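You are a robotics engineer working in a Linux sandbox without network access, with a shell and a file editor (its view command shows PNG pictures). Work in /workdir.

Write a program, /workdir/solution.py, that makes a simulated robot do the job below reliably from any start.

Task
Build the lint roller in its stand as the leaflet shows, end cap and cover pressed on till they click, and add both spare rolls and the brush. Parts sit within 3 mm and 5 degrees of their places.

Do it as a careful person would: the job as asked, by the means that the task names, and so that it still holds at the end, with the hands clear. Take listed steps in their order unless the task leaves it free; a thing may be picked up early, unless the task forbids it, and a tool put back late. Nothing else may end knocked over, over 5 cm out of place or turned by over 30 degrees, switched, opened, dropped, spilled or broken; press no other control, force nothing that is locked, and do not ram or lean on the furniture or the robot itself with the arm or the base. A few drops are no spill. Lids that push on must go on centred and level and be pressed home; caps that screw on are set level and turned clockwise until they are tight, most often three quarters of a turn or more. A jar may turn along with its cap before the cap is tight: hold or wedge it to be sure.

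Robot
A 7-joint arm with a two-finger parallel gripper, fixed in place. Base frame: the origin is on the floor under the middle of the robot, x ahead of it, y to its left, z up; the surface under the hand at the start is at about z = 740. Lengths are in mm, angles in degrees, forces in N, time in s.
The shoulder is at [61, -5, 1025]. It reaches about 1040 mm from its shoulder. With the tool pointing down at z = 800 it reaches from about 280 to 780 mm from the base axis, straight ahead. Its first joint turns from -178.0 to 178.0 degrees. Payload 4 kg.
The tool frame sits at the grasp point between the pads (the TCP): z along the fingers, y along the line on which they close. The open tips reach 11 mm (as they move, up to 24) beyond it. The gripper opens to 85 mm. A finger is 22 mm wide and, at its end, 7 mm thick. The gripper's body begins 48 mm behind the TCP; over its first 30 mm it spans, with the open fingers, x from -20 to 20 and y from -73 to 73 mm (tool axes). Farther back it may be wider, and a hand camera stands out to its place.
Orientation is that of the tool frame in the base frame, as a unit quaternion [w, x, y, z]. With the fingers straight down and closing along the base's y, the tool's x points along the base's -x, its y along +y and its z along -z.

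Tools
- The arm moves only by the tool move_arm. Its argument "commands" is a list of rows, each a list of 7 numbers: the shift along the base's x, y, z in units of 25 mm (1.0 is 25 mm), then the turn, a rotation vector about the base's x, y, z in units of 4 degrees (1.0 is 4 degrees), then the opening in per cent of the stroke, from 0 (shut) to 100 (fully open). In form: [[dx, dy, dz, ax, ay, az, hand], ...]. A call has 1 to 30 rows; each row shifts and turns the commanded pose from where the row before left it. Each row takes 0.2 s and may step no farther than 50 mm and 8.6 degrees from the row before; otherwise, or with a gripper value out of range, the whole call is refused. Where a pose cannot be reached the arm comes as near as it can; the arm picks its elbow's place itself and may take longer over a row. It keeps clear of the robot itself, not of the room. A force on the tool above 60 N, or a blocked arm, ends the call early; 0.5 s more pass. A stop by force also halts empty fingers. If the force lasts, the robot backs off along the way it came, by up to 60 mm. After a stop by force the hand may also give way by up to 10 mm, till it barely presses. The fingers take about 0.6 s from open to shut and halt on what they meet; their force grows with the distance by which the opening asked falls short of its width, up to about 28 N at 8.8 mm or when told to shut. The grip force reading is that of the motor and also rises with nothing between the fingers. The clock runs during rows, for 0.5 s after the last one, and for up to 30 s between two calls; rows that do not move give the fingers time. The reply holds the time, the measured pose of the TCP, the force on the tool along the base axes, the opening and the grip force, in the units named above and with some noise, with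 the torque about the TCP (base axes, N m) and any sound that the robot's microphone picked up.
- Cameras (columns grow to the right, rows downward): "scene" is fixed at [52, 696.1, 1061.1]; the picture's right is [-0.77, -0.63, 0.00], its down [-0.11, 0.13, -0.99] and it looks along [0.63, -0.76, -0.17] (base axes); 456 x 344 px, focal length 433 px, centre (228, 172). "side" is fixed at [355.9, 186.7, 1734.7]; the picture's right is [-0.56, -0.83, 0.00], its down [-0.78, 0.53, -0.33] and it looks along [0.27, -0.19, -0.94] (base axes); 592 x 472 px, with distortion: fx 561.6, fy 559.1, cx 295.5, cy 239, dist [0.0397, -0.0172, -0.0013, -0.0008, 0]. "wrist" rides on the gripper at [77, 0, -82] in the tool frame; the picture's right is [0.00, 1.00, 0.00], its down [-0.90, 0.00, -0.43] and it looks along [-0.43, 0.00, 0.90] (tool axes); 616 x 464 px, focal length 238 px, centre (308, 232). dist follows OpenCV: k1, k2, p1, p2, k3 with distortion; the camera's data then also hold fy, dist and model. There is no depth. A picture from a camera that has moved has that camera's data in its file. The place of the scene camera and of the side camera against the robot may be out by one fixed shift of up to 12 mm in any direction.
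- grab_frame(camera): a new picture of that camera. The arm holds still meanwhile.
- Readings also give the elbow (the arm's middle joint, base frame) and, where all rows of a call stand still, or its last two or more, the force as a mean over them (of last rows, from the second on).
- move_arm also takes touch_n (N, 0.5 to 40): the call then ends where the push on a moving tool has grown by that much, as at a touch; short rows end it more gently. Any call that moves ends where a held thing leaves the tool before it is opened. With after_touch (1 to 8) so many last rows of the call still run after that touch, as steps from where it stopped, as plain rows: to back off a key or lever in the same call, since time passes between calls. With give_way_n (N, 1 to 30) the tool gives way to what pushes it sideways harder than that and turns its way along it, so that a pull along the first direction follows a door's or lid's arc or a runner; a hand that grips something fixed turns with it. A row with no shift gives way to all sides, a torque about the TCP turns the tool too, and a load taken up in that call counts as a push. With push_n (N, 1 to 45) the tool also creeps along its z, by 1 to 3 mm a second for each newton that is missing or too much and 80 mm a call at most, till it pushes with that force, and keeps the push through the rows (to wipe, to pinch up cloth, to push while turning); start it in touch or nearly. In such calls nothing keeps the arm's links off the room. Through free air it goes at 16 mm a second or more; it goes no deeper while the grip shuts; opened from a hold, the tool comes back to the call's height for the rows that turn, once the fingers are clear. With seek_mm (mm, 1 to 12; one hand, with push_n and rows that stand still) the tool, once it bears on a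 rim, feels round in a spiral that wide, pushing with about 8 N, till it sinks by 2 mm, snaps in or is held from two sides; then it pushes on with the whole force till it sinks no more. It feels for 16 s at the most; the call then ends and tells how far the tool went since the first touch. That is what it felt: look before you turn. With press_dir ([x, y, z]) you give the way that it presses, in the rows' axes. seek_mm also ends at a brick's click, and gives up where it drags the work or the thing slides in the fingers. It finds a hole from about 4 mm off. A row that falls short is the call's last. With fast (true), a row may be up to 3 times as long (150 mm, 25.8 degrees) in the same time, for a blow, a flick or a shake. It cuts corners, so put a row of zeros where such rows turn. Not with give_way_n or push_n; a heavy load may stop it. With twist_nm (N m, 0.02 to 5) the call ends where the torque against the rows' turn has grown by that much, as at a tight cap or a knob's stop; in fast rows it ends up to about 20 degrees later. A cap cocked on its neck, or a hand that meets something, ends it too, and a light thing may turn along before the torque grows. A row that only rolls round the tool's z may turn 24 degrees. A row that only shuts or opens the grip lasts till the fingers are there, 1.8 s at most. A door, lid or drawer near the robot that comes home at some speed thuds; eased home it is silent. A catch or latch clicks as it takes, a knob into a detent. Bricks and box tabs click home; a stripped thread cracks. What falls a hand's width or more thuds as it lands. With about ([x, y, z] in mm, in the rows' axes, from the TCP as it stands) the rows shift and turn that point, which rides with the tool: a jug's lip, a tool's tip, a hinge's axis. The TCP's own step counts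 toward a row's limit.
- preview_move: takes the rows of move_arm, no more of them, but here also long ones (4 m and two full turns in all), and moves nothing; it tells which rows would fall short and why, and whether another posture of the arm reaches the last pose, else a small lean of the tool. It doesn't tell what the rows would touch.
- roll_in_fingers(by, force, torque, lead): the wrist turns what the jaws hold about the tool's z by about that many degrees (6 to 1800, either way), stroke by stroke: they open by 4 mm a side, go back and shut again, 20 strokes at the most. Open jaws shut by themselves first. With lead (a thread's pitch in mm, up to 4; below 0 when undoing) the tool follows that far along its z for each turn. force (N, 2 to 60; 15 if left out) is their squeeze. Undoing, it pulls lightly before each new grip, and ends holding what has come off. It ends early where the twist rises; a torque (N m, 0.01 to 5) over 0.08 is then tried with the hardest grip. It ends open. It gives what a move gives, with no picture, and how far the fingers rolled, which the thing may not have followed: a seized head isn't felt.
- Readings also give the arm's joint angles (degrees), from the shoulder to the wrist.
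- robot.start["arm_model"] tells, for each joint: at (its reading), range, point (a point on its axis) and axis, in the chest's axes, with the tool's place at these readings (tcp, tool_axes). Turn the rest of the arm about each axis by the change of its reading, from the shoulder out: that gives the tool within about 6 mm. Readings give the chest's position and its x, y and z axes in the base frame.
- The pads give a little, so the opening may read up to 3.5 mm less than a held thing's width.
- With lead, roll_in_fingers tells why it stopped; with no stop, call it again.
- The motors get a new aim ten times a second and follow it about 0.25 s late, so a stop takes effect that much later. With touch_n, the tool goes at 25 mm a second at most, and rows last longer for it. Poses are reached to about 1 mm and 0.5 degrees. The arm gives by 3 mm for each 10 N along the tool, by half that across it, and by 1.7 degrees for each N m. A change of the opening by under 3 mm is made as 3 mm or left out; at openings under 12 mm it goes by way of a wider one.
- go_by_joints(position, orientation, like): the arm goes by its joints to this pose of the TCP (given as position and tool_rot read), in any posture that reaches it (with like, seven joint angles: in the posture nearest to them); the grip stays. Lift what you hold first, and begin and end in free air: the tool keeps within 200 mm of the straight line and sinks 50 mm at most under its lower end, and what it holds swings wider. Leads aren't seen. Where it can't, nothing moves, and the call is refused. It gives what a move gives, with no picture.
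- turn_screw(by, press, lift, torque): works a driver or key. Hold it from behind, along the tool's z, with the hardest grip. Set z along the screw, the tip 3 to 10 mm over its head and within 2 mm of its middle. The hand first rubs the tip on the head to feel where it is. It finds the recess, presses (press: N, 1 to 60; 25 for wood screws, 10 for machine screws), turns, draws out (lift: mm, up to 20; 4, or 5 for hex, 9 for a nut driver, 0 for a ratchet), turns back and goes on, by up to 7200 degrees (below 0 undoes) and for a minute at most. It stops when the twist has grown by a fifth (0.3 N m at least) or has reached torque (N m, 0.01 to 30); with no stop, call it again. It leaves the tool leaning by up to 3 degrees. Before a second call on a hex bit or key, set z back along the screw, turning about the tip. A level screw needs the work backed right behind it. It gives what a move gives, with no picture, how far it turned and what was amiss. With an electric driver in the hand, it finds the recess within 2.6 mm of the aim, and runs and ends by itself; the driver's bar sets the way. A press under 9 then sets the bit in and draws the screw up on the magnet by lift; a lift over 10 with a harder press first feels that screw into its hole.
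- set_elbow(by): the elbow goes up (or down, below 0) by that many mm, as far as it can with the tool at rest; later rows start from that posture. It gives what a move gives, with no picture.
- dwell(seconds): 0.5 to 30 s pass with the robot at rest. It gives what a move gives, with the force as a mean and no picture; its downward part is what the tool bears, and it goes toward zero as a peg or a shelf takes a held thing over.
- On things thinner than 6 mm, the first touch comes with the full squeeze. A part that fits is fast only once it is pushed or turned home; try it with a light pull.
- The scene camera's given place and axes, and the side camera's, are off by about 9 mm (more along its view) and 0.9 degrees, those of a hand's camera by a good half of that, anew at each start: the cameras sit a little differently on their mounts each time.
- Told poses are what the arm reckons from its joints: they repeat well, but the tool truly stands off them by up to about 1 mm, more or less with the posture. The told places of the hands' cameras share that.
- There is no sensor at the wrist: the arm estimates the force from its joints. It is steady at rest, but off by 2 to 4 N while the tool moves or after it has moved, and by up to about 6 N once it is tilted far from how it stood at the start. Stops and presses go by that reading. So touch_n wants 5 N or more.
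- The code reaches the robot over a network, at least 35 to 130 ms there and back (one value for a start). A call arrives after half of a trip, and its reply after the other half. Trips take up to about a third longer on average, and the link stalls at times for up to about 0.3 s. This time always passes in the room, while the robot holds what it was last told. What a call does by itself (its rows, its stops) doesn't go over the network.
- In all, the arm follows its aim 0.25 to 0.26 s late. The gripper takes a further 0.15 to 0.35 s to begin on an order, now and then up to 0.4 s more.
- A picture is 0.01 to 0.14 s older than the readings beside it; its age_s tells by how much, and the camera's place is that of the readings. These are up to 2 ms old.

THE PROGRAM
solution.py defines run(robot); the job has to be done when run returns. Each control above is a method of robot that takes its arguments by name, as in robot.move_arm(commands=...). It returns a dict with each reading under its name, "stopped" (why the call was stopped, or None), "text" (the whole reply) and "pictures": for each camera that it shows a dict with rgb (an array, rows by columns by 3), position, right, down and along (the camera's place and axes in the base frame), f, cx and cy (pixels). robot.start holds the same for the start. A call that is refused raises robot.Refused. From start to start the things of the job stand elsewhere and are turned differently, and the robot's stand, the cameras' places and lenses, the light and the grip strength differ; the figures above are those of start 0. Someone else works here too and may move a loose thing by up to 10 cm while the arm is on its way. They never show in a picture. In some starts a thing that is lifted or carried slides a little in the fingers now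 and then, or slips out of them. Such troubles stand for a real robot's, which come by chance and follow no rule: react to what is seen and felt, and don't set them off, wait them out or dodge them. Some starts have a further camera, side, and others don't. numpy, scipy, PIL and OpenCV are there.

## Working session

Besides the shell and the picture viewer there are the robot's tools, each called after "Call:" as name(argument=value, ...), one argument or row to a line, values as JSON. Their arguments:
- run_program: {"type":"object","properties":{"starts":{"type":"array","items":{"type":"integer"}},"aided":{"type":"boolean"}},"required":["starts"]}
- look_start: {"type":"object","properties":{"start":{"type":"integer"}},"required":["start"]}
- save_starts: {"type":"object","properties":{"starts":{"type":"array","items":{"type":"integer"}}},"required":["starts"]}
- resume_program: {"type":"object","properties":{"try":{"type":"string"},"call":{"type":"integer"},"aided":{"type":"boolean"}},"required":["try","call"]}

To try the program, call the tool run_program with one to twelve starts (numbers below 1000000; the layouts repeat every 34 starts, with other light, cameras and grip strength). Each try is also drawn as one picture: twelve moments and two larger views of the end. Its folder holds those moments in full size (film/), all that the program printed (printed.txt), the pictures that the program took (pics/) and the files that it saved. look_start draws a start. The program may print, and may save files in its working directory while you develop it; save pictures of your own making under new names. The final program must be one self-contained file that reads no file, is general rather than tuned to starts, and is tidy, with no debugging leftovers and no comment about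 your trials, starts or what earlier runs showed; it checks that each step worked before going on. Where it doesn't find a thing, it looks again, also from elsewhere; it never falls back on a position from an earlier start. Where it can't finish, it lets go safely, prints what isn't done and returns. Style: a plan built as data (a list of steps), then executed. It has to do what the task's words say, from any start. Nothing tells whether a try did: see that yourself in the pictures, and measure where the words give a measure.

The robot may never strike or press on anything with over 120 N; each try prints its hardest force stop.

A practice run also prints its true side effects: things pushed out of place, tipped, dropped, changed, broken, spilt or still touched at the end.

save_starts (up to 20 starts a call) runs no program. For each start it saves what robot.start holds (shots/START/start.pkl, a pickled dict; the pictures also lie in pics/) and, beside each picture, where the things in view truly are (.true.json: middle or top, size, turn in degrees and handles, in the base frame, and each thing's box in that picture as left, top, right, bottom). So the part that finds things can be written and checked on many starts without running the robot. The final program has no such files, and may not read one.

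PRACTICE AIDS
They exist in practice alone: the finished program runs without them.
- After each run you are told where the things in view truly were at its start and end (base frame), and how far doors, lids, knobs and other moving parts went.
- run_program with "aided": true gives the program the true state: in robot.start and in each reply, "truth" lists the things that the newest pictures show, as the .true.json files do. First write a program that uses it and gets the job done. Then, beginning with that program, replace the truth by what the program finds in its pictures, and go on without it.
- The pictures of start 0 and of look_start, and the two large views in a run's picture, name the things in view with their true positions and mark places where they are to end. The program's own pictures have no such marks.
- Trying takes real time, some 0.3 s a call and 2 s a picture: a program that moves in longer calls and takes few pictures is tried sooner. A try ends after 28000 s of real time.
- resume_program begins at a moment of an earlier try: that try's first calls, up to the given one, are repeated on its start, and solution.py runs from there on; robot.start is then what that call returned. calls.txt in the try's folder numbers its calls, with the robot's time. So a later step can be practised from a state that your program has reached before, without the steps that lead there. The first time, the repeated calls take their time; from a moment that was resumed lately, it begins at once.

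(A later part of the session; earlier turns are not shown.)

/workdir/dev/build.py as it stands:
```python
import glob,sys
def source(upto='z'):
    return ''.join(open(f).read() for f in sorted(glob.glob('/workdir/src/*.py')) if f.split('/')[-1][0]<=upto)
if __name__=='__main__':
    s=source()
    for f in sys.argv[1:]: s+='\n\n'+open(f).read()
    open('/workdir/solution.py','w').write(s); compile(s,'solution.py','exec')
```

```bash
cd /workdir; python3 dev/build.py; cmp solution.py dev/final_029.py && echo clean_restored; head -32 runs/030_start118/log.txt | cut -c1-230; echo ...; grep -n -B12 -A6 TROUBLE runs/030_start120/log.txt | head -50 | cut -c1-200
```

```text
clean_restored
 30   build [-0.02 -0.01  0.08] [ 0. -0.  0.] m 5.96 0.99 0.78
 30   open end evidence 0.0415
 30 survey level 739.0 0 stan(600,141,0) leaf(819,127,29) hand(592,511,0) roll(512,-125,0) roll(687,10,0) roll(799,-141,0) spoo(512,298,0) brus(428,172,0) cap(493,418,0) cove(510,88,90)
 34   measure handle [-0.25 -0.27 -0.  ] [0. 0. 0.] m 1.00 1.00 0.99 est-true [-0.68  1.29 -1.47] tilt 0/0.0
 36   measure handle [ 0.04 -0.19 -0.  ] [0. 0. 0.] m 0.98 1.00 0.90 est-true [-0.64  1.1  -1.47] tilt 0/0.0
 41   measure handle [-0.16  0.11 -0.  ] [-0.  0. -0.] m 0.94 1.00 0.84 est-true [-0.8   1.21 -1.47] tilt 0/0.0
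 43 picked handle cost 3 tilt 20 op 12.0 37.7 ask 0.0 [43. 50. -2. 51.  1. 59.  1.]
 46   load handle [0. 0. 0.] [0. 0. 0.]  -> m 0.00 0.00 0.86 est-true [-0.32  1.17 -0.79] tilt 0/0.1
 46   build [ 0.35 -0.25  0.01] [-0.   -0.   -0.13] m 0.42 0.99 0.87
 51   load handle [-0.7  -0.02  0.2 ] [ 0.   -0.36  0.  ]  -> m 0.00 0.00 0.95 est-true [-0.51  0.89 -1.38] tilt 0/0.4
 51   build [-0.1  -0.3   0.01] [-0.   -0.   -0.02] m 0.40 0.99 0.86
 52 slid handle True [0.14 0.65 0.  ] [-0.04 -0.07  0.34] F [ 1.3 -0.1  5.2]  clicks 0 [20. 34. -4. 94. -1. 32.  9.]
 55   build [-0.15  0.42  0.  ] [-0.   -0.    0.15] m 0.62 0.98 0.84
 55   confirm handle True m 1.00 1.00 0.85 est-true [ 0.2   0.7  -1.71] tilt 0/0.6
 55   build [-0.  0.  0.] [-0. -0.  0.] m 0.62 0.98 0.84 tip [ 0.04 -0.02  0.  ] off [ 0.5   1.8  -0.36] m 1.00 1.00 0.86
 55 == step 0 True 71s
 59   measure spool [0.07 0.05 0.  ] [ 0. -0.  0.] m 1.00 0.98 0.84 est-true [-0.91  0.83 -1.32] tilt 0/0.0
 61   measure spool [ 0.48 -0.72 -0.  ] [-0. -0.  0.] m 1.00 0.95 0.76 est-true [-0.43  0.11 -1.32] tilt 0/0.0
 66   measure spool [0.19 0.33 0.  ] [-0. -0.  0.] m 1.00 0.97 0.84 est-true [-0.24  0.45 -1.32] tilt 0/0.0
 68 picked spool cost 2 tilt 10 op 30.5 38.1 ask 0.0 [34. 34.  0. 93.  1. 43. -4.]
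 71   load spool [0. 0. 0.] [0. 0. 0.]  -> m 0.00 0.00 0.61 est-true [ 0.72  0.66 -1.19] tilt 1/0.6
 71   build [-0.04 -0.19  0.01] [-0.  -0.  -0.1] m 0.80 0.98 0.87 tip [-1.2   0.34  0.02] off [-0.03  0.48 -0.35] m 0.77 0.99 1.00
 76   load spool [0. 0. 0.] [0. 0. 0.]  -> m 0.00 0.00 0.63 est-true [ 0.03  0.71 -0.8 ] tilt 1/0.6
 76   build [-0.03 -0.11  0.01] [-0.   -0.    0.02] m 0.79 0.97 0.81 tip [-1.04 -0.06  0.01] off [-0.08 -0.5  -0.35] m 0.63 0.97 1.00
 77 slid spool True [ 1.19 -0.33  0.33] [ 0.12  0.13 -0.29] F [ 2.9 -0.3  3.5]  clicks 0 [26. 38.  4. 80. -2. 52. -8.]
 80   build [0.04 0.23 0.01] [-0.   -0.    0.01] m 0.80 0.98 0.90 tip [0.62 0.28 0.01] off [-0.12  0.1  -0.35] m 0.31 0.72 0.92
 80   confirm spool True m 0.82 0.99 0.57 est-true [-0.54 -0.07 -1.53] tilt 0/0.1
 80   build [0.   0.01 0.01] [-0. -0. -0.] m 0.80 0.98 0.90 tip [1.   0.06 0.  ] off [-0.18  1.1  -0.35] m 0.31 0.68 0.92
 80 == step 1 True 30s
 83   measure roll [ 0.16 -0.36 -0.  ] [-0. -0.  0.] m 1.00 0.99 0.97 est-true [ 0.18  0.16 -1.32] tilt 0/0.0
 85   measure roll [-0.26  0.25 -0.  ] [-0. -0.  0.] m 1.00 1.00 0.89 est-true [-0.09  0.41 -1.32] tilt 0/0.0
 90   measure roll [ 0.24 -0.14 -0.  ] [-0.  0. -0.] m 1.00 0.98 0.83 est-true [ 0.16  0.28 -1.32] tilt 0/0.0
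...
```

```bash
cd /workdir; cat > solution.py <<'E'
def show(r):
    print({k: r.get(k) for k in ('position', 'wrist_force', 'moment', 'opening', 'grip_force', 'stopped')})
    for t in r.get('truth') or []:
        if any(w in t['name'] for w in ('roller handle', 'stand', 'cover')):
            print('  ', t['name'], t['centre'], t.get('tilt'))


def run(robot):
    show(robot.start)
    print(robot.start.get('text', '')[:400])
    show(robot.grab_frame(camera='wrist'))
    show(robot.grab_frame(camera='scene'))
E
grep -n "" runs/029_start120/calls.txt | sed -n 150,215p | awk '{printf "%s %s %s | ", $1,$2,$4} END {print ""}'
```

```text
150:150 202.7 move_arm | 151:151 203.6 move_arm | 152:152 204.3 move_arm | 153:153 204.3 grab_frame | 154:154 205.8 move_arm | 155:155 207.1 move_arm | 156:156 209.8 go_by_joints | 157:157 213.3 go_by_joints | 158:158 216.9 go_by_joints | 159:159 219.6 go_by_joints | 160:160 219.7 grab_frame | 161:161 221.8 move_arm | 162:162 224.1 move_arm | 163:163 225.7 move_arm | 164:164 227.4 move_arm | 165:165 229.8 go_by_joints | 166:166 234.3 go_by_joints | 167:167 238.8 go_by_joints | 168:168 240.2 go_by_joints | 169:169 240.9 move_arm | 170:170 241.0 grab_frame | 171:171 242.4 move_arm | 172:172 242.4 grab_frame | 173:173 243.8 move_arm | 174:174 244.8 move_arm | 175:175 246.3 move_arm | 176:176 248.1 move_arm | 177:177 248.8 move_arm | 178:178 251.6 go_by_joints | 179:179 254.4 go_by_joints | 180:180 254.4 grab_frame | 181:181 256.0 go_by_joints | 182:182 256.0 grab_frame | 183:183 258.1 go_by_joints | 184:184 258.2 grab_frame | 185:185 260.6 go_by_joints | 186:186 260.7 grab_frame | 187:187 264.7 go_by_joints | 188:188 264.8 grab_frame | 189:189 267.8 go_by_joints | 190:190 267.8 grab_frame | 191:191 270.5 go_by_joints | 192:192 270.6 grab_frame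 | 193:193 272.1 go_by_joints | 194:194 272.2 grab_frame | 195:195 274.4 go_by_joints | 196:196 274.5 grab_frame | 197:197 276.1 go_by_joints | 198:198 276.1 grab_frame | 199:199 286.5 go_by_joints | 200:200 287.2 go_by_joints | 201:201 288.4 move_arm | 202:202 288.4 grab_frame | 203:203 289.8 move_arm | 204:204 289.9 grab_frame | 205:205 292.5 move_arm | 206:206 293.2 move_arm | 207:207 294.0 move_arm | 208:208 294.7 move_arm | 209:209 294.8 grab_frame | 210:210 296.2 move_arm | 211:211 297.3 move_arm | 212:212 299.3 go_by_joints | 213:213 303.4 go_by_joints | 214:214 307.5 go_by_joints | 215:215 309.0 go_by_joints | 
```

Call:
resume_program(
  try="029_start118",
  call=53,
  aided=true,
)

```text
start 118: the program ran to its end; ended at 85 s after 2 calls; force stops 0; side effects: lr handle is still touched; picture: runs/031_start118/film.png
truly, at the start (base frame, mm): roller stand middle [600.0, 140.0, 767.0], turned -90.0 degrees; roller handle middle [592.0, 509.0, 825.0], turned -90.0 degrees; spool middle [513.0, 297.0, 781.0], turned 58.0 degrees; sticky roll middle [513.0, -125.0, 780.0], turned 135.0 degrees; sticky roll middle [799.0, -142.0, 780.0], turned -19.0 degrees; sticky roll middle [687.0, 9.0, 780.0], turned -67.0 degrees; clothes brush middle [429.0, 172.0, 795.0], turned -122.0 degrees; end cap middle [494.0, 417.0, 748.0], turned 162.0 degrees; roller cover middle [510.0, 87.0, 767.0], turned -103.0 degrees; handle block middle [640.0, 350.0, 755.0], turned -90.0 degrees
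truly, at the end (base frame, mm): roller stand middle [600.0, 140.0, 767.0], turned -90.0 degrees; roller handle middle [601.0, 236.0, 839.0], turned -95.0 degrees; spool middle [513.0, 297.0, 781.0], turned 58.0 degrees; sticky roll middle [513.0, -125.0, 780.0], turned 135.0 degrees; sticky roll middle [799.0, -142.0, 780.0], turned -19.0 degrees; sticky roll middle [687.0, 9.0, 780.0], turned -67.0 degrees; clothes brush middle [429.0, 172.0, 795.0], turned -122.0 degrees; end cap middle [494.0, 417.0, 748.0], turned 162.0 degrees; roller cover middle [510.0, 87.0, 767.0], turned -103.0 degrees; handle block middle [640.0, 350.0, 755.0], turned -90.0 degrees; leaflet middle [842.0, 134.0, 873.0], turned -89.0 degrees; airer post middle [650.0, 595.0, 847.0], turned -90.0 degrees; post block middle [650.0, 595.0, 760.0], turned -90.0 degrees; sock peg middle [533.0, 603.0, 779.0], turned -90.0 degrees; sock peg middle [477.0, 603.0, 779.0], turned -90.0 degrees; sock peg middle [533.0, 655.0, 779.0], turned -90.0 degrees
{'position': [600.0, 236.2, 901.4], 'wrist_force': [2.2, 0.7, 1.0], 'moment': [-0.14, 0.26, -0.08], 'opening': 11.5, 'grip_force': 37.9, 'stopped': "stopped in row 3: the force on the tool changed by as much as was asked; the commanded pose now lies on the row's line, as far along as the tool got"}
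   roller stand [600.0, 140.0, 767.0] 0
   roller handle [601.0, 236.0, 839.0] 1
   roller cover [510.0, 87.0, 767.0] 90
clock: 84.7
position: [600.0, 236.2, 901.4]
tool_rot: [-0.046, 0.95, 0.255, 0.173]
wrist_force: [2.2, 0.7, 1.0]
moment: [-0.14, 0.26, -0.08]
opening: 11.5
grip_force: 37.9
joint angles: [18.9, 33.2, -4.7, 93.4, -0.4, 33.1, 8.0]
elbow: [278.9, 68.9, 1377.0]
joints allow a turn about the tool's z of: [230.0, -220.0]
chest position: [-0.1, -0.1, 1024.7]
chest axes: [[1.0, 0.0, 0.0], [0.0, 1.0, 0.0], 
{'position': None, 'wrist_force': None, 'moment': None, 'opening': None, 'grip_force': None, 'stopped': None}
   roller stand [600.0, 140.0, 767.0] 0
   roller handle [601.0, 236.0, 839.0] 1
   roller cover [510.0, 87.0, 767.0] 90
{'position': None, 'wrist_force': None, 'moment': None, 'opening': None, 'grip_force': None, 'stopped': None}
   roller stand [600.0, 140.0, 767.0] 0
   roller handle [601.0, 236.0, 839.0] 1
   roller cover [510.0, 87.0, 767.0] 90
```

```bash
cd /workdir; cp solution.py dev/peek.py; python3 dev/build.py; cmp solution.py dev/final_029.py && echo clean_restored
```

```text
clean_restored
```

```bash
cd /workdir; cp dev/peek.py solution.py
```

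```text
(no output)
```

Call:
resume_program(
  try="029_start120",
  call=173,
  aided=true,
)

```text
start 120: the program ran to its end; ended at 245 s after 2 calls; force stops 0; side effects: none; picture: runs/032_start120/film.png
truly, at the start (base frame, mm): roller stand middle [512.0, 517.0, 767.0], turned 120.0 degrees; roller handle middle [246.0, 625.0, 825.0], turned 33.0 degrees; spool middle [373.0, 369.0, 781.0], turned -111.0 degrees; sticky roll middle [515.0, 289.0, 780.0], turned 1.0 degrees; sticky roll middle [672.0, 288.0, 780.0], turned -4.0 degrees; sticky roll middle [687.0, 390.0, 780.0], turned -147.0 degrees; clothes brush middle [309.0, 551.0, 795.0], turned 161.0 degrees; end cap middle [411.0, 422.0, 748.0], turned 58.0 degrees; roller cover middle [402.0, 837.0, 767.0], turned 6.0 degrees
truly, at the end (base frame, mm): roller stand middle [512.0, 517.0, 767.0], turned 120.0 degrees; roller handle middle [560.0, 435.0, 839.0], turned 4.0 degrees; spool middle [560.0, 435.0, 873.0], turned -109.0 degrees; sticky roll middle [515.0, 289.0, 780.0], turned 1.0 degrees; sticky roll middle [561.0, 434.0, 872.0], turned 11.0 degrees; sticky roll middle [687.0, 390.0, 780.0], turned -147.0 degrees; clothes brush middle [309.0, 551.0, 795.0], turned 161.0 degrees; end cap middle [560.0, 435.0, 923.0], turned 43.0 degrees; roller cover middle [392.0, 437.0, 767.0], turned 0.0 degrees; handle block middle [382.0, 665.0, 755.0], turned -45.0 degrees; leaflet middle [659.0, 653.0, 873.0], turned -43.0 degrees; sock peg middle [88.0, 728.0, 779.0], turned -45.0 degrees; sock peg middle [127.0, 768.0, 779.0], turned -45.0 degrees; post block middle [216.0, 845.0, 760.0], turned -45.0 degrees; airer post middle [216.0, 845.0, 847.0],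 turned -45.0 degrees
{'position': [389.9, 458.5, 769.0], 'wrist_force': [-0.1, -0.9, 3.7], 'moment': [0.22, 0.04, 0.07], 'opening': 73.6, 'grip_force': 0.0, 'stopped': None}
   roller stand [512.0, 517.0, 767.0] 0
   roller handle [560.0, 435.0, 839.0] 0
   roller cover [392.0, 437.0, 767.0] 90
clock: 244.6
position: [389.9, 458.5, 769.0]
tool_rot: [0.092, 0.702, 0.7, -0.092]
wrist_force: [-0.1, -0.9, 3.7]
moment: [0.22, 0.04, 0.07]
opening: 73.6
grip_force: 0.0
joint angles: [56.5, 60.3, -4.2, 61.7, 11.8, 71.5, 25.7]
elbow: [266.0, 302.1, 1234.1]
joints allow a turn about the tool's z of: [230.0, -170.0]
chest position: [0.1, -0.0, 1024.7]
chest axes: [[1.0, 0.0, 0.0], [0.0, 1.0, 0.0], 
{'position': None, 'wrist_force': None, 'moment': None, 'opening': None, 'grip_force': None, 'stopped': None}
   roller stand [512.0, 517.0, 767.0] 0
   roller handle [560.0, 435.0, 839.0] 0
   roller cover [392.0, 437.0, 767.0] 90
{'position': None, 'wrist_force': None, 'moment': None, 'opening': None, 'grip_force': None, 'stopped': None}
   roller stand [512.0, 517.0, 767.0] 0
   roller handle [560.0, 435.0, 839.0] 0
   roller cover [392.0, 437.0, 767.0] 90
```

```bash
cd /workdir; python3 dev/build.py; cmp solution.py dev/final_029.py && echo clean_restored; ls runs/032_start120/pics
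```

```text
clean_restored
204_wrist.json
204_wrist.png
205_scene.json
205_scene.png
```

View /workdir/runs/032_start120/film.png

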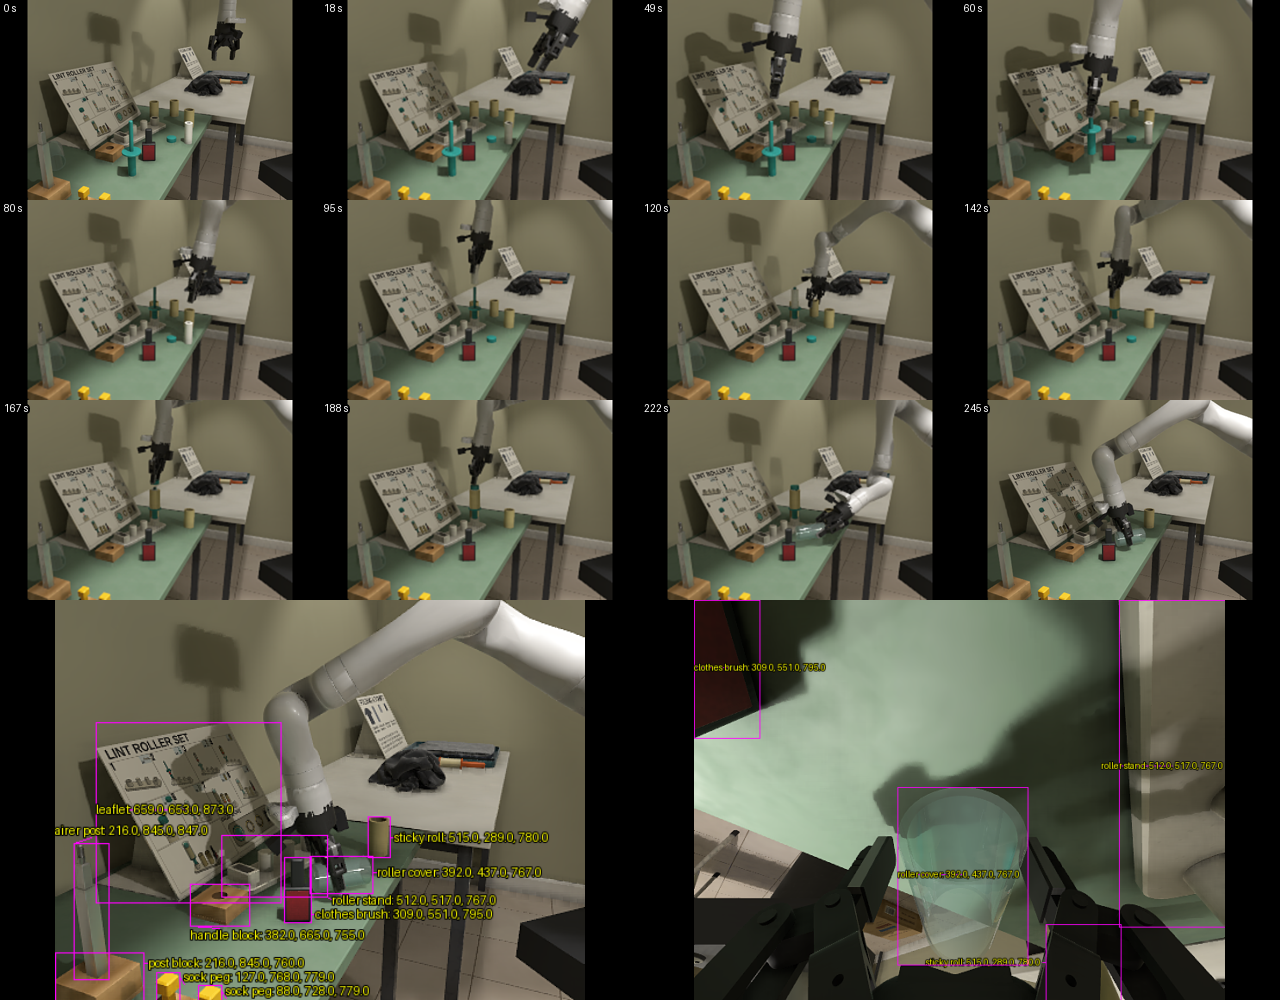

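Call:
run_program(
  starts=[124,125,126,127,128,129,130,131,132,133,134,136],
)

```text
start 124: the program ran to its end; ended at 368 s after 264 calls; force stops 0; side effects: none; picture: runs/033_start124/film.png
truly, at the start (base frame, mm): roller stand middle [700.0, 40.0, 767.0], turned -90.0 degrees; roller handle middle [767.0, 389.0, 825.0], turned 124.0 degrees; spool middle [594.0, -33.0, 781.0], turned 118.0 degrees; sticky roll middle [662.0, -207.0, 780.0], turned -139.0 degrees; sticky roll middle [540.0, -128.0, 780.0], turned -158.0 degrees; sticky roll middle [752.0, -233.0, 780.0], turned -121.0 degrees; clothes brush middle [648.0, 227.0, 795.0], turned 43.0 degrees; end cap middle [783.0, 73.0, 748.0], turned -171.0 degrees; roller cover middle [603.0, 357.0, 767.0], turned -171.0 degrees
truly, at the end (base frame, mm): roller stand middle [700.0, 40.0, 767.0], turned -90.0 degrees; roller handle middle [700.0, 135.0, 839.0], turned 92.0 degrees; spool middle [701.0, 135.0, 873.0], turned 128.0 degrees; sticky roll middle [700.0, -3.0, 794.0], turned 165.0 degrees; sticky roll middle [700.0, 62.0, 794.0], turned -172.0 degrees; sticky roll middle [701.0, 136.0, 872.0], turned -95.0 degrees; clothes brush middle [700.0, -63.0, 809.0], turned 89.0 degrees; end cap middle [700.0, 135.0, 923.0], turned -157.0 degrees; roller cover middle [700.0, 135.0, 885.0], turned -168.0 degrees; leaflet middle [929.0, 47.0, 873.0], turned -93.0 degrees; handle block middle [740.0, 250.0, 755.0], turned -90.0 degrees
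The lint roller is built.

start 125: the program ran to its end; ended at 373 s after 266 calls; force stops 0; side effects: none; picture: runs/033_start125/film.png
truly, at the start (base frame, mm): roller stand middle [621.0, -53.0, 767.0], turned -177.0 degrees; roller handle middle [641.0, 236.0, 825.0], turned 109.0 degrees; spool middle [681.0, 72.0, 781.0], turned 36.0 degrees; sticky roll middle [592.0, -279.0, 780.0], turned 28.0 degrees; sticky roll middle [670.0, -339.0, 780.0], turned 139.0 degrees; sticky roll middle [584.0, -152.0, 780.0], turned -166.0 degrees; clothes brush middle [499.0, -147.0, 795.0], turned -14.0 degrees; end cap middle [532.0, 236.0, 748.0], turned 13.0 degrees; roller cover middle [562.0, 89.0, 767.0], turned -54.0 degrees; sock peg middle [527.0, 403.0, 779.0], turned -90.0 degrees; sock peg middle [583.0, 403.0, 779.0], turned -90.0 degrees; sock peg middle [527.0, 455.0, 779.0], turned -90.0 degrees; airer post middle [700.0, 395.0, 847.0], turned -90.0 degrees; sock peg middle [583.0, 455.0, 779.0], turned -90.0 degrees; peg block middle [555.0, 455.0, 758.0], turned -90.0 degrees; sock peg middle [527.0, 507.0, 779.0], turned -90.0 degrees
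truly, at the end (base frame, mm): roller stand middle [621.0, -53.0, 767.0], turned -177.0 degrees; roller handle middle [716.0, -49.0, 839.0], turned 68.0 degrees; spool middle [716.0, -48.0, 873.0], turned 27.0 degrees; sticky roll middle [643.0, -52.0, 794.0], turned 60.0 degrees; sticky roll middle [716.0, -48.0, 872.0], turned 172.0 degrees; sticky roll middle [578.0, -56.0, 794.0], turned -164.0 degrees; clothes brush middle [518.0, -59.0, 809.0], turned 3.0 degrees; end cap middle [716.0, -49.0, 923.0], turned -14.0 degrees; roller cover middle [716.0, -49.0, 885.0], turned -163.0 degrees; handle block middle [690.0, 150.0, 755.0], turned -90.0 degrees; leaflet middle [895.0, -53.0, 873.0], turned -89.0 degrees
The lint roller is built.

start 126: the program ran to its end; ended at 530 s after 378 calls; force stops 0; side effects: none; picture: runs/033_start126/film.png
truly, at the start (base frame, mm): roller stand middle [624.0, -122.0, 767.0], turned -91.0 degrees; roller handle middle [519.0, 214.0, 825.0], turned 130.0 degrees; spool middle [531.0, -60.0, 781.0], turned 126.0 degrees; sticky roll middle [691.0, -320.0, 780.0], turned -87.0 degrees; sticky roll middle [527.0, -325.0, 780.0], turned 58.0 degrees; sticky roll middle [733.0, -105.0, 780.0], turned -123.0 degrees; clothes brush middle [533.0, 96.0, 795.0], turned -100.0 degrees; end cap middle [505.0, -197.0, 748.0], turned -38.0 degrees; roller cover middle [752.0, 226.0, 767.0], turned 45.0 degrees; sock peg middle [527.0, 353.0, 779.0], turned -90.0 degrees; handle block middle [690.0, 100.0, 755.0], turned -90.0 degrees; sock peg middle [583.0, 353.0, 779.0], turned -90.0 degrees; sock peg middle [527.0, 405.0, 779.0], turned -90.0 degrees; airer post middle [700.0, 345.0, 847.0],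 turned -90.0 degrees; sock peg middle [583.0, 405.0, 779.0], turned -90.0 degrees; peg block middle [555.0, 405.0, 758.0], turned -90.0 degrees
truly, at the end (base frame, mm): roller stand middle [624.0, -122.0, 767.0], turned -91.0 degrees; roller handle middle [626.0, -27.0, 839.0], turned 100.0 degrees; spool middle [626.0, -27.0, 873.0], turned 140.0 degrees; sticky roll middle [624.0, -101.0, 794.0], turned -17.0 degrees; sticky roll middle [626.0, -27.0, 872.0], turned 87.0 degrees; sticky roll middle [623.0, -165.0, 794.0], turned 144.0 degrees; clothes brush middle [622.0, -227.0, 809.0], turned -91.0 degrees; end cap middle [626.0, -27.0, 923.0], turned -9.0 degrees; roller cover middle [626.0, -27.0, 885.0], turned 136.0 degrees; leaflet middle [890.0, -117.0, 873.0], turned -92.0 degrees; handle block middle [690.0, 100.0, 755.0], turned -90.0 degrees
cover pressed over the roll: the part slipped out of the fingers
spare roll onto the first peg: the part slipped out of the fingers
The lint roller is built.

start 127: the program ran to its end; ended at 440 s after 312 calls; force stops 0; side effects: none; picture: runs/033_start127/film.png
truly, at the start (base frame, mm): roller stand middle [640.0, -178.0, 767.0], turned -79.0 degrees; roller handle middle [585.0, 111.0, 825.0], turned -76.0 degrees; spool middle [455.0, 168.0, 781.0], turned -18.0 degrees; sticky roll middle [554.0, 17.0, 780.0], turned 111.0 degrees; sticky roll middle [459.0, -49.0, 780.0], turned 158.0 degrees; sticky roll middle [521.0, -229.0, 780.0], turned -76.0 degrees; clothes brush middle [686.0, 127.0, 795.0], turned -125.0 degrees; end cap middle [460.0, 85.0, 748.0], turned 9.0 degrees; roller cover middle [541.0, 358.0, 767.0], turned 11.0 degrees
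truly, at the end (base frame, mm): roller stand middle [640.0, -178.0, 767.0], turned -79.0 degrees; roller handle middle [622.0, -85.0, 839.0], turned -94.0 degrees; spool middle [622.0, -85.0, 873.0], turned -70.0 degrees; sticky roll middle [648.0, -221.0, 794.0], turned 48.0 degrees; sticky roll middle [636.0, -157.0, 794.0], turned 124.0 degrees; sticky roll middle [622.0, -84.0, 872.0], turned -52.0 degrees; clothes brush middle [660.0, -281.0, 809.0], turned 101.0 degrees; end cap middle [622.0, -85.0, 923.0], turned -10.0 degrees; roller cover middle [622.0, -85.0, 885.0], turned -153.0 degrees; leaflet middle [840.0, -73.0, 873.0], turned -92.0 degrees
spare roll onto the first peg: the roll is not where it was
The lint roller is built.

start 128: the program ran to its end; ended at 376 s after 269 calls; force stops 0; side effects: none; picture: runs/033_start128/film.png
truly, at the start (base frame, mm): roller stand middle [617.0, 24.0, 767.0], turned 178.0 degrees; roller handle middle [529.0, 204.0, 825.0], turned -163.0 degrees; spool middle [512.0, 104.0, 781.0], turned 1.0 degrees; sticky roll middle [563.0, -102.0, 780.0], turned -172.0 degrees; sticky roll middle [845.0, -246.0, 780.0], turned -155.0 degrees; sticky roll middle [653.0, -83.0, 780.0], turned -136.0 degrees; clothes brush middle [687.0, -210.0, 795.0], turned -51.0 degrees; end cap middle [642.0, 398.0, 748.0], turned -84.0 degrees; roller cover middle [734.0, 148.0, 767.0], turned 135.0 degrees
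truly, at the end (base frame, mm): roller stand middle [617.0, 24.0, 767.0], turned 178.0 degrees; roller handle middle [712.0, 20.0, 839.0], turned 166.0 degrees; spool middle [712.0, 20.0, 873.0], turned -17.0 degrees; sticky roll middle [712.0, 20.0, 872.0], turned -161.0 degrees; sticky roll middle [574.0, 25.0, 794.0], turned 177.0 degrees; sticky roll middle [638.0, 23.0, 794.0], turned -123.0 degrees; clothes brush middle [513.0, 28.0, 809.0], turned -2.0 degrees; end cap middle [712.0, 20.0, 923.0], turned -114.0 degrees; roller cover middle [712.0, 20.0, 885.0], turned -106.0 degrees; handle block middle [690.0, 250.0, 755.0], turned -90.0 degrees; leaflet middle [894.0, 48.0, 873.0], turned -89.0 degrees
The lint roller is built.

start 129: the program ran to its end; ended at 529 s after 384 calls; force stops 0; side effects: none; picture: runs/033_start129/film.png
truly, at the start (base frame, mm): roller stand middle [633.0, -78.0, 767.0], turned -95.0 degrees; roller handle middle [656.0, 287.0, 825.0], turned 110.0 degrees; spool middle [585.0, 324.0, 781.0], turned 7.0 degrees; sticky roll middle [497.0, -211.0, 780.0], turned -12.0 degrees; sticky roll middle [428.0, -226.0, 780.0], turned -93.0 degrees; sticky roll middle [470.0, -308.0, 780.0], turned 134.0 degrees; clothes brush middle [521.0, -85.0, 795.0], turned 39.0 degrees; end cap middle [506.0, 3.0, 748.0], turned 16.0 degrees; roller cover middle [495.0, 128.0, 767.0], turned 46.0 degrees; sock peg middle [477.0, 403.0, 779.0], turned -90.0 degrees; sock peg middle [477.0, 455.0, 779.0], turned -90.0 degrees; sock peg middle [533.0, 403.0, 779.0], turned -90.0 degrees; sock peg middle [477.0, 507.0, 779.0], turned -90.0 degrees; sock peg middle [533.0, 455.0, 779.0], turned -90.0 degrees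; peg block middle [505.0, 455.0, 758.0], turned -90.0 degrees; sock peg middle [533.0, 507.0, 779.0], turned -90.0 degrees
truly, at the end (base frame, mm): roller stand middle [634.0, -79.0, 767.0], turned -95.0 degrees; roller handle middle [643.0, 15.0, 839.0], turned 77.0 degrees; spool middle [643.0, 15.0, 873.0], turned -28.0 degrees; sticky roll middle [636.0, -57.0, 794.0], turned -92.0 degrees; sticky roll middle [630.0, -122.0, 794.0], turned -130.0 degrees; sticky roll middle [643.0, 15.0, 872.0], turned 175.0 degrees; clothes brush middle [624.0, -182.0, 809.0], turned 84.0 degrees; end cap middle [643.0, 15.0, 923.0], turned 41.0 degrees; roller cover middle [643.0, 15.0, 885.0], turned 130.0 degrees; leaflet middle [844.0, -58.0, 873.0], turned -91.0 degrees; handle block middle [640.0, 150.0, 755.0], turned -90.0 degrees
roll onto the spool: the roll is not where it was
brush head down into the slot: the brush does not go in
The lint roller is built.

start 130: the program ran to its end; ended at 366 s after 267 calls; force stops 0; side effects: none; picture: runs/033_start130/film.png
truly, at the start (base frame, mm): roller stand middle [735.0, -46.0, 767.0], turned -90.0 degrees; roller handle middle [635.0, 110.0, 825.0], turned 168.0 degrees; spool middle [681.0, 240.0, 781.0], turned -108.0 degrees; sticky roll middle [622.0, -214.0, 780.0], turned 57.0 degrees; sticky roll middle [638.0, -318.0, 780.0], turned -47.0 degrees; sticky roll middle [752.0, -270.0, 780.0], turned 0.0 degrees; clothes brush middle [824.0, -37.0, 795.0], turned -79.0 degrees; end cap middle [654.0, 4.0, 748.0], turned 91.0 degrees; roller cover middle [632.0, -109.0, 767.0], turned -88.0 degrees; sock peg middle [627.0, 403.0, 779.0], turned -90.0 degrees; sock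 peg middle [627.0, 455.0, 779.0], turned -90.0 degrees; sock peg middle [683.0, 403.0, 779.0], turned -90.0 degrees; sock peg middle [627.0, 507.0, 779.0], turned -90.0 degrees; peg block middle [655.0, 455.0, 758.0], turned -90.0 degrees; sock peg middle [683.0, 455.0, 779.0], turned -90.0 degrees; sock peg middle [683.0, 507.0, 779.0], turned -90.0 degrees
truly, at the end (base frame, mm): roller stand middle [735.0, -46.0, 767.0], turned -90.0 degrees; roller handle middle [735.0, 49.0, 839.0], turned 154.0 degrees; spool middle [734.0, 49.0, 873.0], turned -123.0 degrees; sticky roll middle [735.0, -89.0, 794.0], turned 132.0 degrees; sticky roll middle [734.0, 49.0, 872.0], turned -15.0 degrees; sticky roll middle [735.0, -24.0, 794.0], turned 59.0 degrees; clothes brush middle [736.0, -150.0, 809.0], turned -90.0 degrees; end cap middle [735.0, 49.0, 923.0], turned 122.0 degrees; roller cover middle [735.0, 49.0, 885.0], turned 165.0 degrees; leaflet middle [982.0, -40.0, 873.0], turned -91.0 degrees; handle block middle [790.0, 150.0, 755.0], turned -90.0 degrees
The lint roller is built.

start 131: the program ran to its end; ended at 386 s after 279 calls; force stops 0; side effects: none; picture: runs/033_start131/film.png
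truly, at the start (base frame, mm): roller stand middle [672.0, 7.0, 767.0], turned -91.0 degrees; roller handle middle [578.0, 209.0, 825.0], turned -103.0 degrees; spool middle [769.0, 44.0, 781.0], turned 124.0 degrees; sticky roll middle [555.0, -122.0, 780.0], turned 144.0 degrees; sticky roll middle [690.0, -207.0, 780.0], turned -139.0 degrees; sticky roll middle [577.0, 106.0, 780.0], turned 117.0 degrees; clothes brush middle [556.0, -22.0, 795.0], turned 95.0 degrees; end cap middle [564.0, 388.0, 748.0], turned 168.0 degrees; roller cover middle [720.0, 366.0, 767.0], turned -130.0 degrees
truly, at the end (base frame, mm): roller stand middle [672.0, 7.0, 767.0], turned -91.0 degrees; roller handle middle [673.0, 102.0, 839.0], turned -119.0 degrees; spool middle [673.0, 102.0, 873.0], turned 133.0 degrees; sticky roll middle [672.0, 28.0, 794.0], turned 132.0 degrees; sticky roll middle [673.0, 102.0, 872.0], turned -111.0 degrees; sticky roll middle [671.0, -36.0, 794.0], turned 87.0 degrees; clothes brush middle [671.0, -98.0, 809.0], turned 89.0 degrees; end cap middle [673.0, 102.0, 923.0], turned 151.0 degrees; roller cover middle [673.0, 102.0, 885.0], turned 119.0 degrees; leaflet middle [918.0, 81.0, 873.0], turned -91.0 degrees; handle block middle [740.0, 250.0, 755.0], turned -90.0 degrees
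The lint roller is built.

start 132: the program ran to its end; ended at 435 s after 315 calls; force stops 0; side effects: none; picture: runs/033_start132/film.png
truly, at the start (base frame, mm): roller stand middle [649.0, -11.0, 767.0], turned -87.0 degrees; roller handle middle [552.0, 222.0, 825.0], turned -56.0 degrees; spool middle [554.0, 70.0, 781.0], turned -127.0 degrees; sticky roll middle [548.0, -263.0, 780.0], turned -21.0 degrees; sticky roll middle [636.0, -225.0, 780.0], turned -77.0 degrees; sticky roll middle [631.0, -309.0, 780.0], turned -108.0 degrees; clothes brush middle [733.0, -78.0, 795.0], turned -15.0 degrees; end cap middle [549.0, -99.0, 748.0], turned -80.0 degrees; roller cover middle [673.0, 323.0, 767.0], turned -1.0 degrees; sock peg middle [527.0, 453.0, 779.0], turned -90.0 degrees; sock peg middle [583.0, 453.0, 779.0], turned -90.0 degrees; sock peg middle [527.0, 505.0, 779.0], turned -90.0 degrees; airer post middle [700.0, 445.0, 847.0], turned -90.0 degrees; sock peg middle [583.0, 505.0, 779.0], turned -90.0 degrees; peg block middle [555.0, 505.0, 758.0], turned -90.0 degrees; handle block middle [690.0, 200.0, 755.0], turned -90.0 degrees
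truly, at the end (base frame, mm): roller stand middle [651.0, -12.0, 767.0], turned -86.0 degrees; roller handle middle [644.0, 83.0, 839.0], turned -80.0 degrees; spool middle [644.0, 83.0, 873.0], turned -94.0 degrees; sticky roll middle [644.0, 84.0, 872.0], turned 15.0 degrees; sticky roll middle [650.0, 10.0, 794.0], turned -89.0 degrees; sticky roll middle [654.0, -54.0, 794.0], turned -148.0 degrees; clothes brush middle [658.0, -115.0, 809.0], turned -85.0 degrees; end cap middle [644.0, 83.0, 923.0], turned -79.0 degrees; roller cover middle [644.0, 83.0, 885.0], turned 140.0 degrees; leaflet middle [887.0, -18.0, 873.0], turned -92.0 degrees; handle block middle [690.0, 200.0, 755.0], turned -90.0 degrees
end cap pressed onto the shaft: the cap is not where it was
The lint roller is built.

start 133: the program ran to its end; ended at 567 s after 388 calls; force stops 0; side effects: none; picture: runs/033_start133/film.png
truly, at the start (base frame, mm): roller stand middle [640.0, -44.0, 767.0], turned -86.0 degrees; roller handle middle [576.0, 281.0, 825.0], turned 46.0 degrees; spool middle [693.0, 235.0, 781.0], turned 5.0 degrees; sticky roll middle [736.0, 18.0, 780.0], turned 92.0 degrees; sticky roll middle [613.0, -253.0, 780.0], turned -126.0 degrees; sticky roll middle [516.0, 35.0, 780.0], turned -61.0 degrees; clothes brush middle [735.0, -79.0, 795.0], turned -140.0 degrees; end cap middle [543.0, -330.0, 748.0], turned -145.0 degrees; roller cover middle [524.0, 160.0, 767.0], turned -78.0 degrees; handle block middle [690.0, 150.0, 755.0], turned -90.0 degrees; sock peg middle [527.0, 403.0, 779.0], turned -90.0 degrees; sock peg middle [583.0, 403.0, 779.0], turned -90.0 degrees; airer post middle [700.0, 395.0, 847.0], turned -90.0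 degrees; leaflet middle [892.0, -13.0, 873.0], turned -91.0 degrees; post block middle [700.0, 395.0, 760.0], turned -90.0 degrees; sock peg middle [527.0, 455.0, 779.0], turned -90.0 degrees
truly, at the end (base frame, mm): roller stand middle [640.0, -44.0, 767.0], turned -86.0 degrees; roller handle middle [633.0, 51.0, 839.0], turned 21.0 degrees; spool middle [633.0, 51.0, 873.0], turned -29.0 degrees; sticky roll middle [642.0, -86.0, 794.0], turned 67.0 degrees; sticky roll middle [633.0, 51.0, 872.0], turned -101.0 degrees; sticky roll middle [638.0, -23.0, 794.0], turned -57.0 degrees; clothes brush middle [647.0, -147.0, 809.0], turned -85.0 degrees; end cap middle [633.0, 51.0, 923.0], turned -110.0 degrees; roller cover middle [633.0, 51.0, 885.0], turned 142.0 degrees; leaflet middle [892.0, -13.0, 873.0], turned -91.0 degrees; handle block middle [690.0, 150.0, 755.0], turned -90.0 degrees
cover pressed over the roll: the brush has been moved
cover pressed over the roll: the brush has been moved
The lint roller is built.

start 134: the program ran to its end; ended at 374 s after 269 calls; force stops 0; side effects: none; picture: runs/033_start134/film.png
truly, at the start (base frame, mm): roller stand middle [776.0, -52.0, 767.0], turned 106.0 degrees; roller handle middle [847.0, 341.0, 825.0], turned -75.0 degrees; spool middle [660.0, -1.0, 781.0], turned 12.0 degrees; sticky roll middle [602.0, -271.0, 780.0], turned 2.0 degrees; sticky roll middle [649.0, -69.0, 780.0], turned 9.0 degrees; sticky roll middle [694.0, -241.0, 780.0], turned -102.0 degrees; clothes brush middle [661.0, -155.0, 795.0], turned -149.0 degrees; end cap middle [612.0, 171.0, 748.0], turned 88.0 degrees; roller cover middle [613.0, 280.0, 767.0], turned 71.0 degrees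; sock peg middle [627.0, 453.0, 779.0], turned -90.0 degrees
truly, at the end (base frame, mm): roller stand middle [776.0, -52.0, 767.0], turned 106.0 degrees; roller handle middle [802.0, -143.0, 839.0], turned -88.0 degrees; spool middle [802.0, -144.0, 873.0], turned -66.0 degrees; sticky roll middle [802.0, -143.0, 872.0], turned 19.0 degrees; sticky roll middle [783.0, -73.0, 794.0], turned 39.0 degrees; sticky roll middle [765.0, -11.0, 794.0], turned -130.0 degrees; clothes brush middle [749.0, 49.0, 809.0], turned -74.0 degrees; end cap middle [802.0, -143.0, 923.0], turned 15.0 degrees; roller cover middle [802.0, -143.0, 885.0], turned 165.0 degrees; handle block middle [790.0, 200.0, 755.0], turned -90.0 degrees; leaflet middle [982.0, -83.0, 873.0], turned -88.0 degrees; airer post middle [800.0, 445.0, 847.0], turned -90.0 degrees
The lint roller is built.

start 136: the program ran to its end; ended at 355 s after 268 calls; force stops 0; side effects: none; picture: runs/033_start136/film.png
truly, at the start (base frame, mm): roller stand middle [687.0, -50.0, 767.0], turned -80.0 degrees; roller handle middle [661.0, 377.0, 825.0], turned -159.0 degrees; spool middle [567.0, 105.0, 781.0], turned 145.0 degrees; sticky roll middle [571.0, -231.0, 780.0], turned -100.0 degrees; sticky roll middle [591.0, -309.0, 780.0], turned 3.0 degrees; sticky roll middle [576.0, 14.0, 780.0], turned -81.0 degrees; clothes brush middle [566.0, -166.0, 795.0], turned 100.0 degrees; end cap middle [794.0, 70.0, 748.0], turned -30.0 degrees; roller cover middle [642.0, 215.0, 767.0], turned 102.0 degrees
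truly, at the end (base frame, mm): roller stand middle [687.0, -50.0, 767.0], turned -80.0 degrees; roller handle middle [672.0, 43.0, 839.0], turned 179.0 degrees; spool middle [672.0, 43.0, 873.0], turned 110.0 degrees; sticky roll middle [684.0, -29.0, 794.0], turned -123.0 degrees; sticky roll middle [671.0, 43.0, 872.0], turned 56.0 degrees; sticky roll middle [694.0, -92.0, 794.0], turned -130.0 degrees; clothes brush middle [705.0, -153.0, 809.0], turned 98.0 degrees; end cap middle [672.0, 43.0, 923.0], turned -21.0 degrees; roller cover middle [672.0, 43.0, 885.0], turned -96.0 degrees; leaflet middle [937.0, -24.0, 873.0], turned -91.0 degrees; handle block middle [740.0, 200.0, 755.0], turned -90.0 degrees
The lint roller is built.
```

```bash
cd /workdir; python3 - <<'E'
import numpy as np
# start: stand x y turn | handle | spool | roll | cap | cover | peg1 | peg2 | brush x y turn   (true end places as reported)
D="""112 697 -103 -87 692 -8 692 -8 692 -8 692 -8 692 -8 695 -81 699 -146 702 -207 93
113 663 8 -98 676 102 676 102 676 103 676 102 676 102 666 29 657 -35 649 -95 -98
114 630 -157 -88 626 -62 627 -62 627 -62 626 -62 626 -62 629 -135 631 -199 633 -261 -88
115 764 -128 -86 757 -33 756 -33 757 -33 757 -33 757 -33 763 -105 768 -170 772 -231 -85
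116 678 253 -113 714 341 714 340 714 340 714 341 714 341 686 273 661 213 638 157 -113
117 639 6 89 638 -89 638 -89 638 -89 638 -89 638 -89 639 -15 640 50 640 110 89
118 600 140 -90 600 235 600 234 600 234 600 235 600 235 600 162 600 97 600 37 -90
119 625 -108 -88 622 -14 622 -14 622 -13 622 -14 622 -14 624 -87 626 -152 629 -213 -87
120 512 517 120 560 435 560 435 561 435 560 435 560 435 523 498 490 554 459 606 119
121 627 -56 -84 618 38 618 38 618 38 618 38 618 38 625 -35 631 -99 637 -160 96
122 614 -58 -91 615 37 614 37 614 37 615 37 615 37 614 -36 613 -101 613 -163 89
123 600 -73 -86 594 22 593 22 594 22 594 22 594 22 599 -51 604 -115 608 -176 95
124 700 40 -90 700 135 701 135 701 136 700 135 700 135 700 62 700 -3 700 -63 89
125 621 -53 -177 716 -49 716 -48 716 -48 716 -49 716 -49 643 -52 578 -56 518 -59 3
126 624 -122 -91 626 -27 626 -27 626 -27 626 -27 626 -27 624 -101 623 -165 622 -227 -91
127 640 -178 -79 622 -85 622 -85 622 -84 622 -85 622 -85 636 -157 648 -221 660 -281 101
128 617 24 178 712 20 712 20 712 20 712 20 712 20 638 23 574 25 513 28 -2
129 634 -79 -95 643 15 643 15 643 15 643 15 643 15 636 -57 630 -122 624 -182 84
130 735 -46 -90 735 49 734 49 734 49 735 49 735 49 735 -24 735 -89 736 -150 -90
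131 672 7 -91 673 102 673 102 673 102 673 102 673 102 672 28 671 -36 671 -98 89
132 651 -12 -86 644 83 644 83 644 84 644 83 644 83 650 10 654 -54 658 -115 -85
133 640 -44 -86 633 51 633 51 633 51 633 51 633 51 638 -23 642 -86 647 -147 -85
134 776 -52 106 802 -143 802 -144 802 -143 802 -143 802 -143 783 -73 765 -11 749 49 -74
136 687 -50 -80 672 43 672 43 671 43 672 43 672 43 684 -29 694 -92 705 -153 98"""
w=wa=0
for l in D.split('\n'):
    v=np.array(l.split(),float); a=np.radians(v[3]); u=np.array([np.cos(a),np.sin(a)])
    e=np.linalg.norm(v[4:20].reshape(8,2)-(v[1:3]+np.outer([-95]*5+[-22,43,104.3],u)),axis=1)
    w=max(w,e.max()); wa=max(wa,abs((v[20]-v[3]+90)%180-90))
print('worst offset %.1f mm (inputs rounded to 1 mm / 1 deg), worst brush turn %.0f deg'%(w,wa))
E
cmp solution.py runs/033_start136/solution.py && echo "final file = file last run"; grep -nE "open\(|truth|pickle|imread|imwrite" solution.py; for r in 028 029 033; do for d in runs/${r}_start*; do grep -H -v "is built" $d/printed.txt | sed 's/runs\/...._*start//; s/\/printed.txt//' | uniq; done; done
```

```text
worst offset 1.9 mm (inputs rounded to 1 mm / 1 deg), worst brush turn 2 deg
final file = file last run
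102:end cap pressed onto the shaft: the part slipped out of the fingers
102:cover pressed over the roll: the part slipped out of the fingers
102:spare roll onto the second peg: the part slipped out of the fingers
102:spare roll onto the second peg: no roll is to be seen
102:Not done: spare roll onto the second peg; brush head down into the slot
103:end cap pressed onto the shaft: the cap is not where it was
103:spare roll onto the first peg: the part slipped out of the fingers
105:roll onto the spool: the roll is not where it was
107:roll onto the spool: the part slipped out of the fingers
109:roll onto the spool: the roll is not where it was
111:spare roll onto the first peg: the roll is not where it was
118:handle into the socket: the handle does not go in
120:cover pressed over the roll: the hand met something on its way
126:cover pressed over the roll: the part slipped out of the fingers
126:spare roll onto the first peg: the part slipped out of the fingers
127:spare roll onto the first peg: the roll is not where it was
129:roll onto the spool: the roll is not where it was
129:brush head down into the slot: the brush does not go in
132:end cap pressed onto the shaft: the cap is not where it was
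133:cover pressed over the roll: the brush has been moved
```

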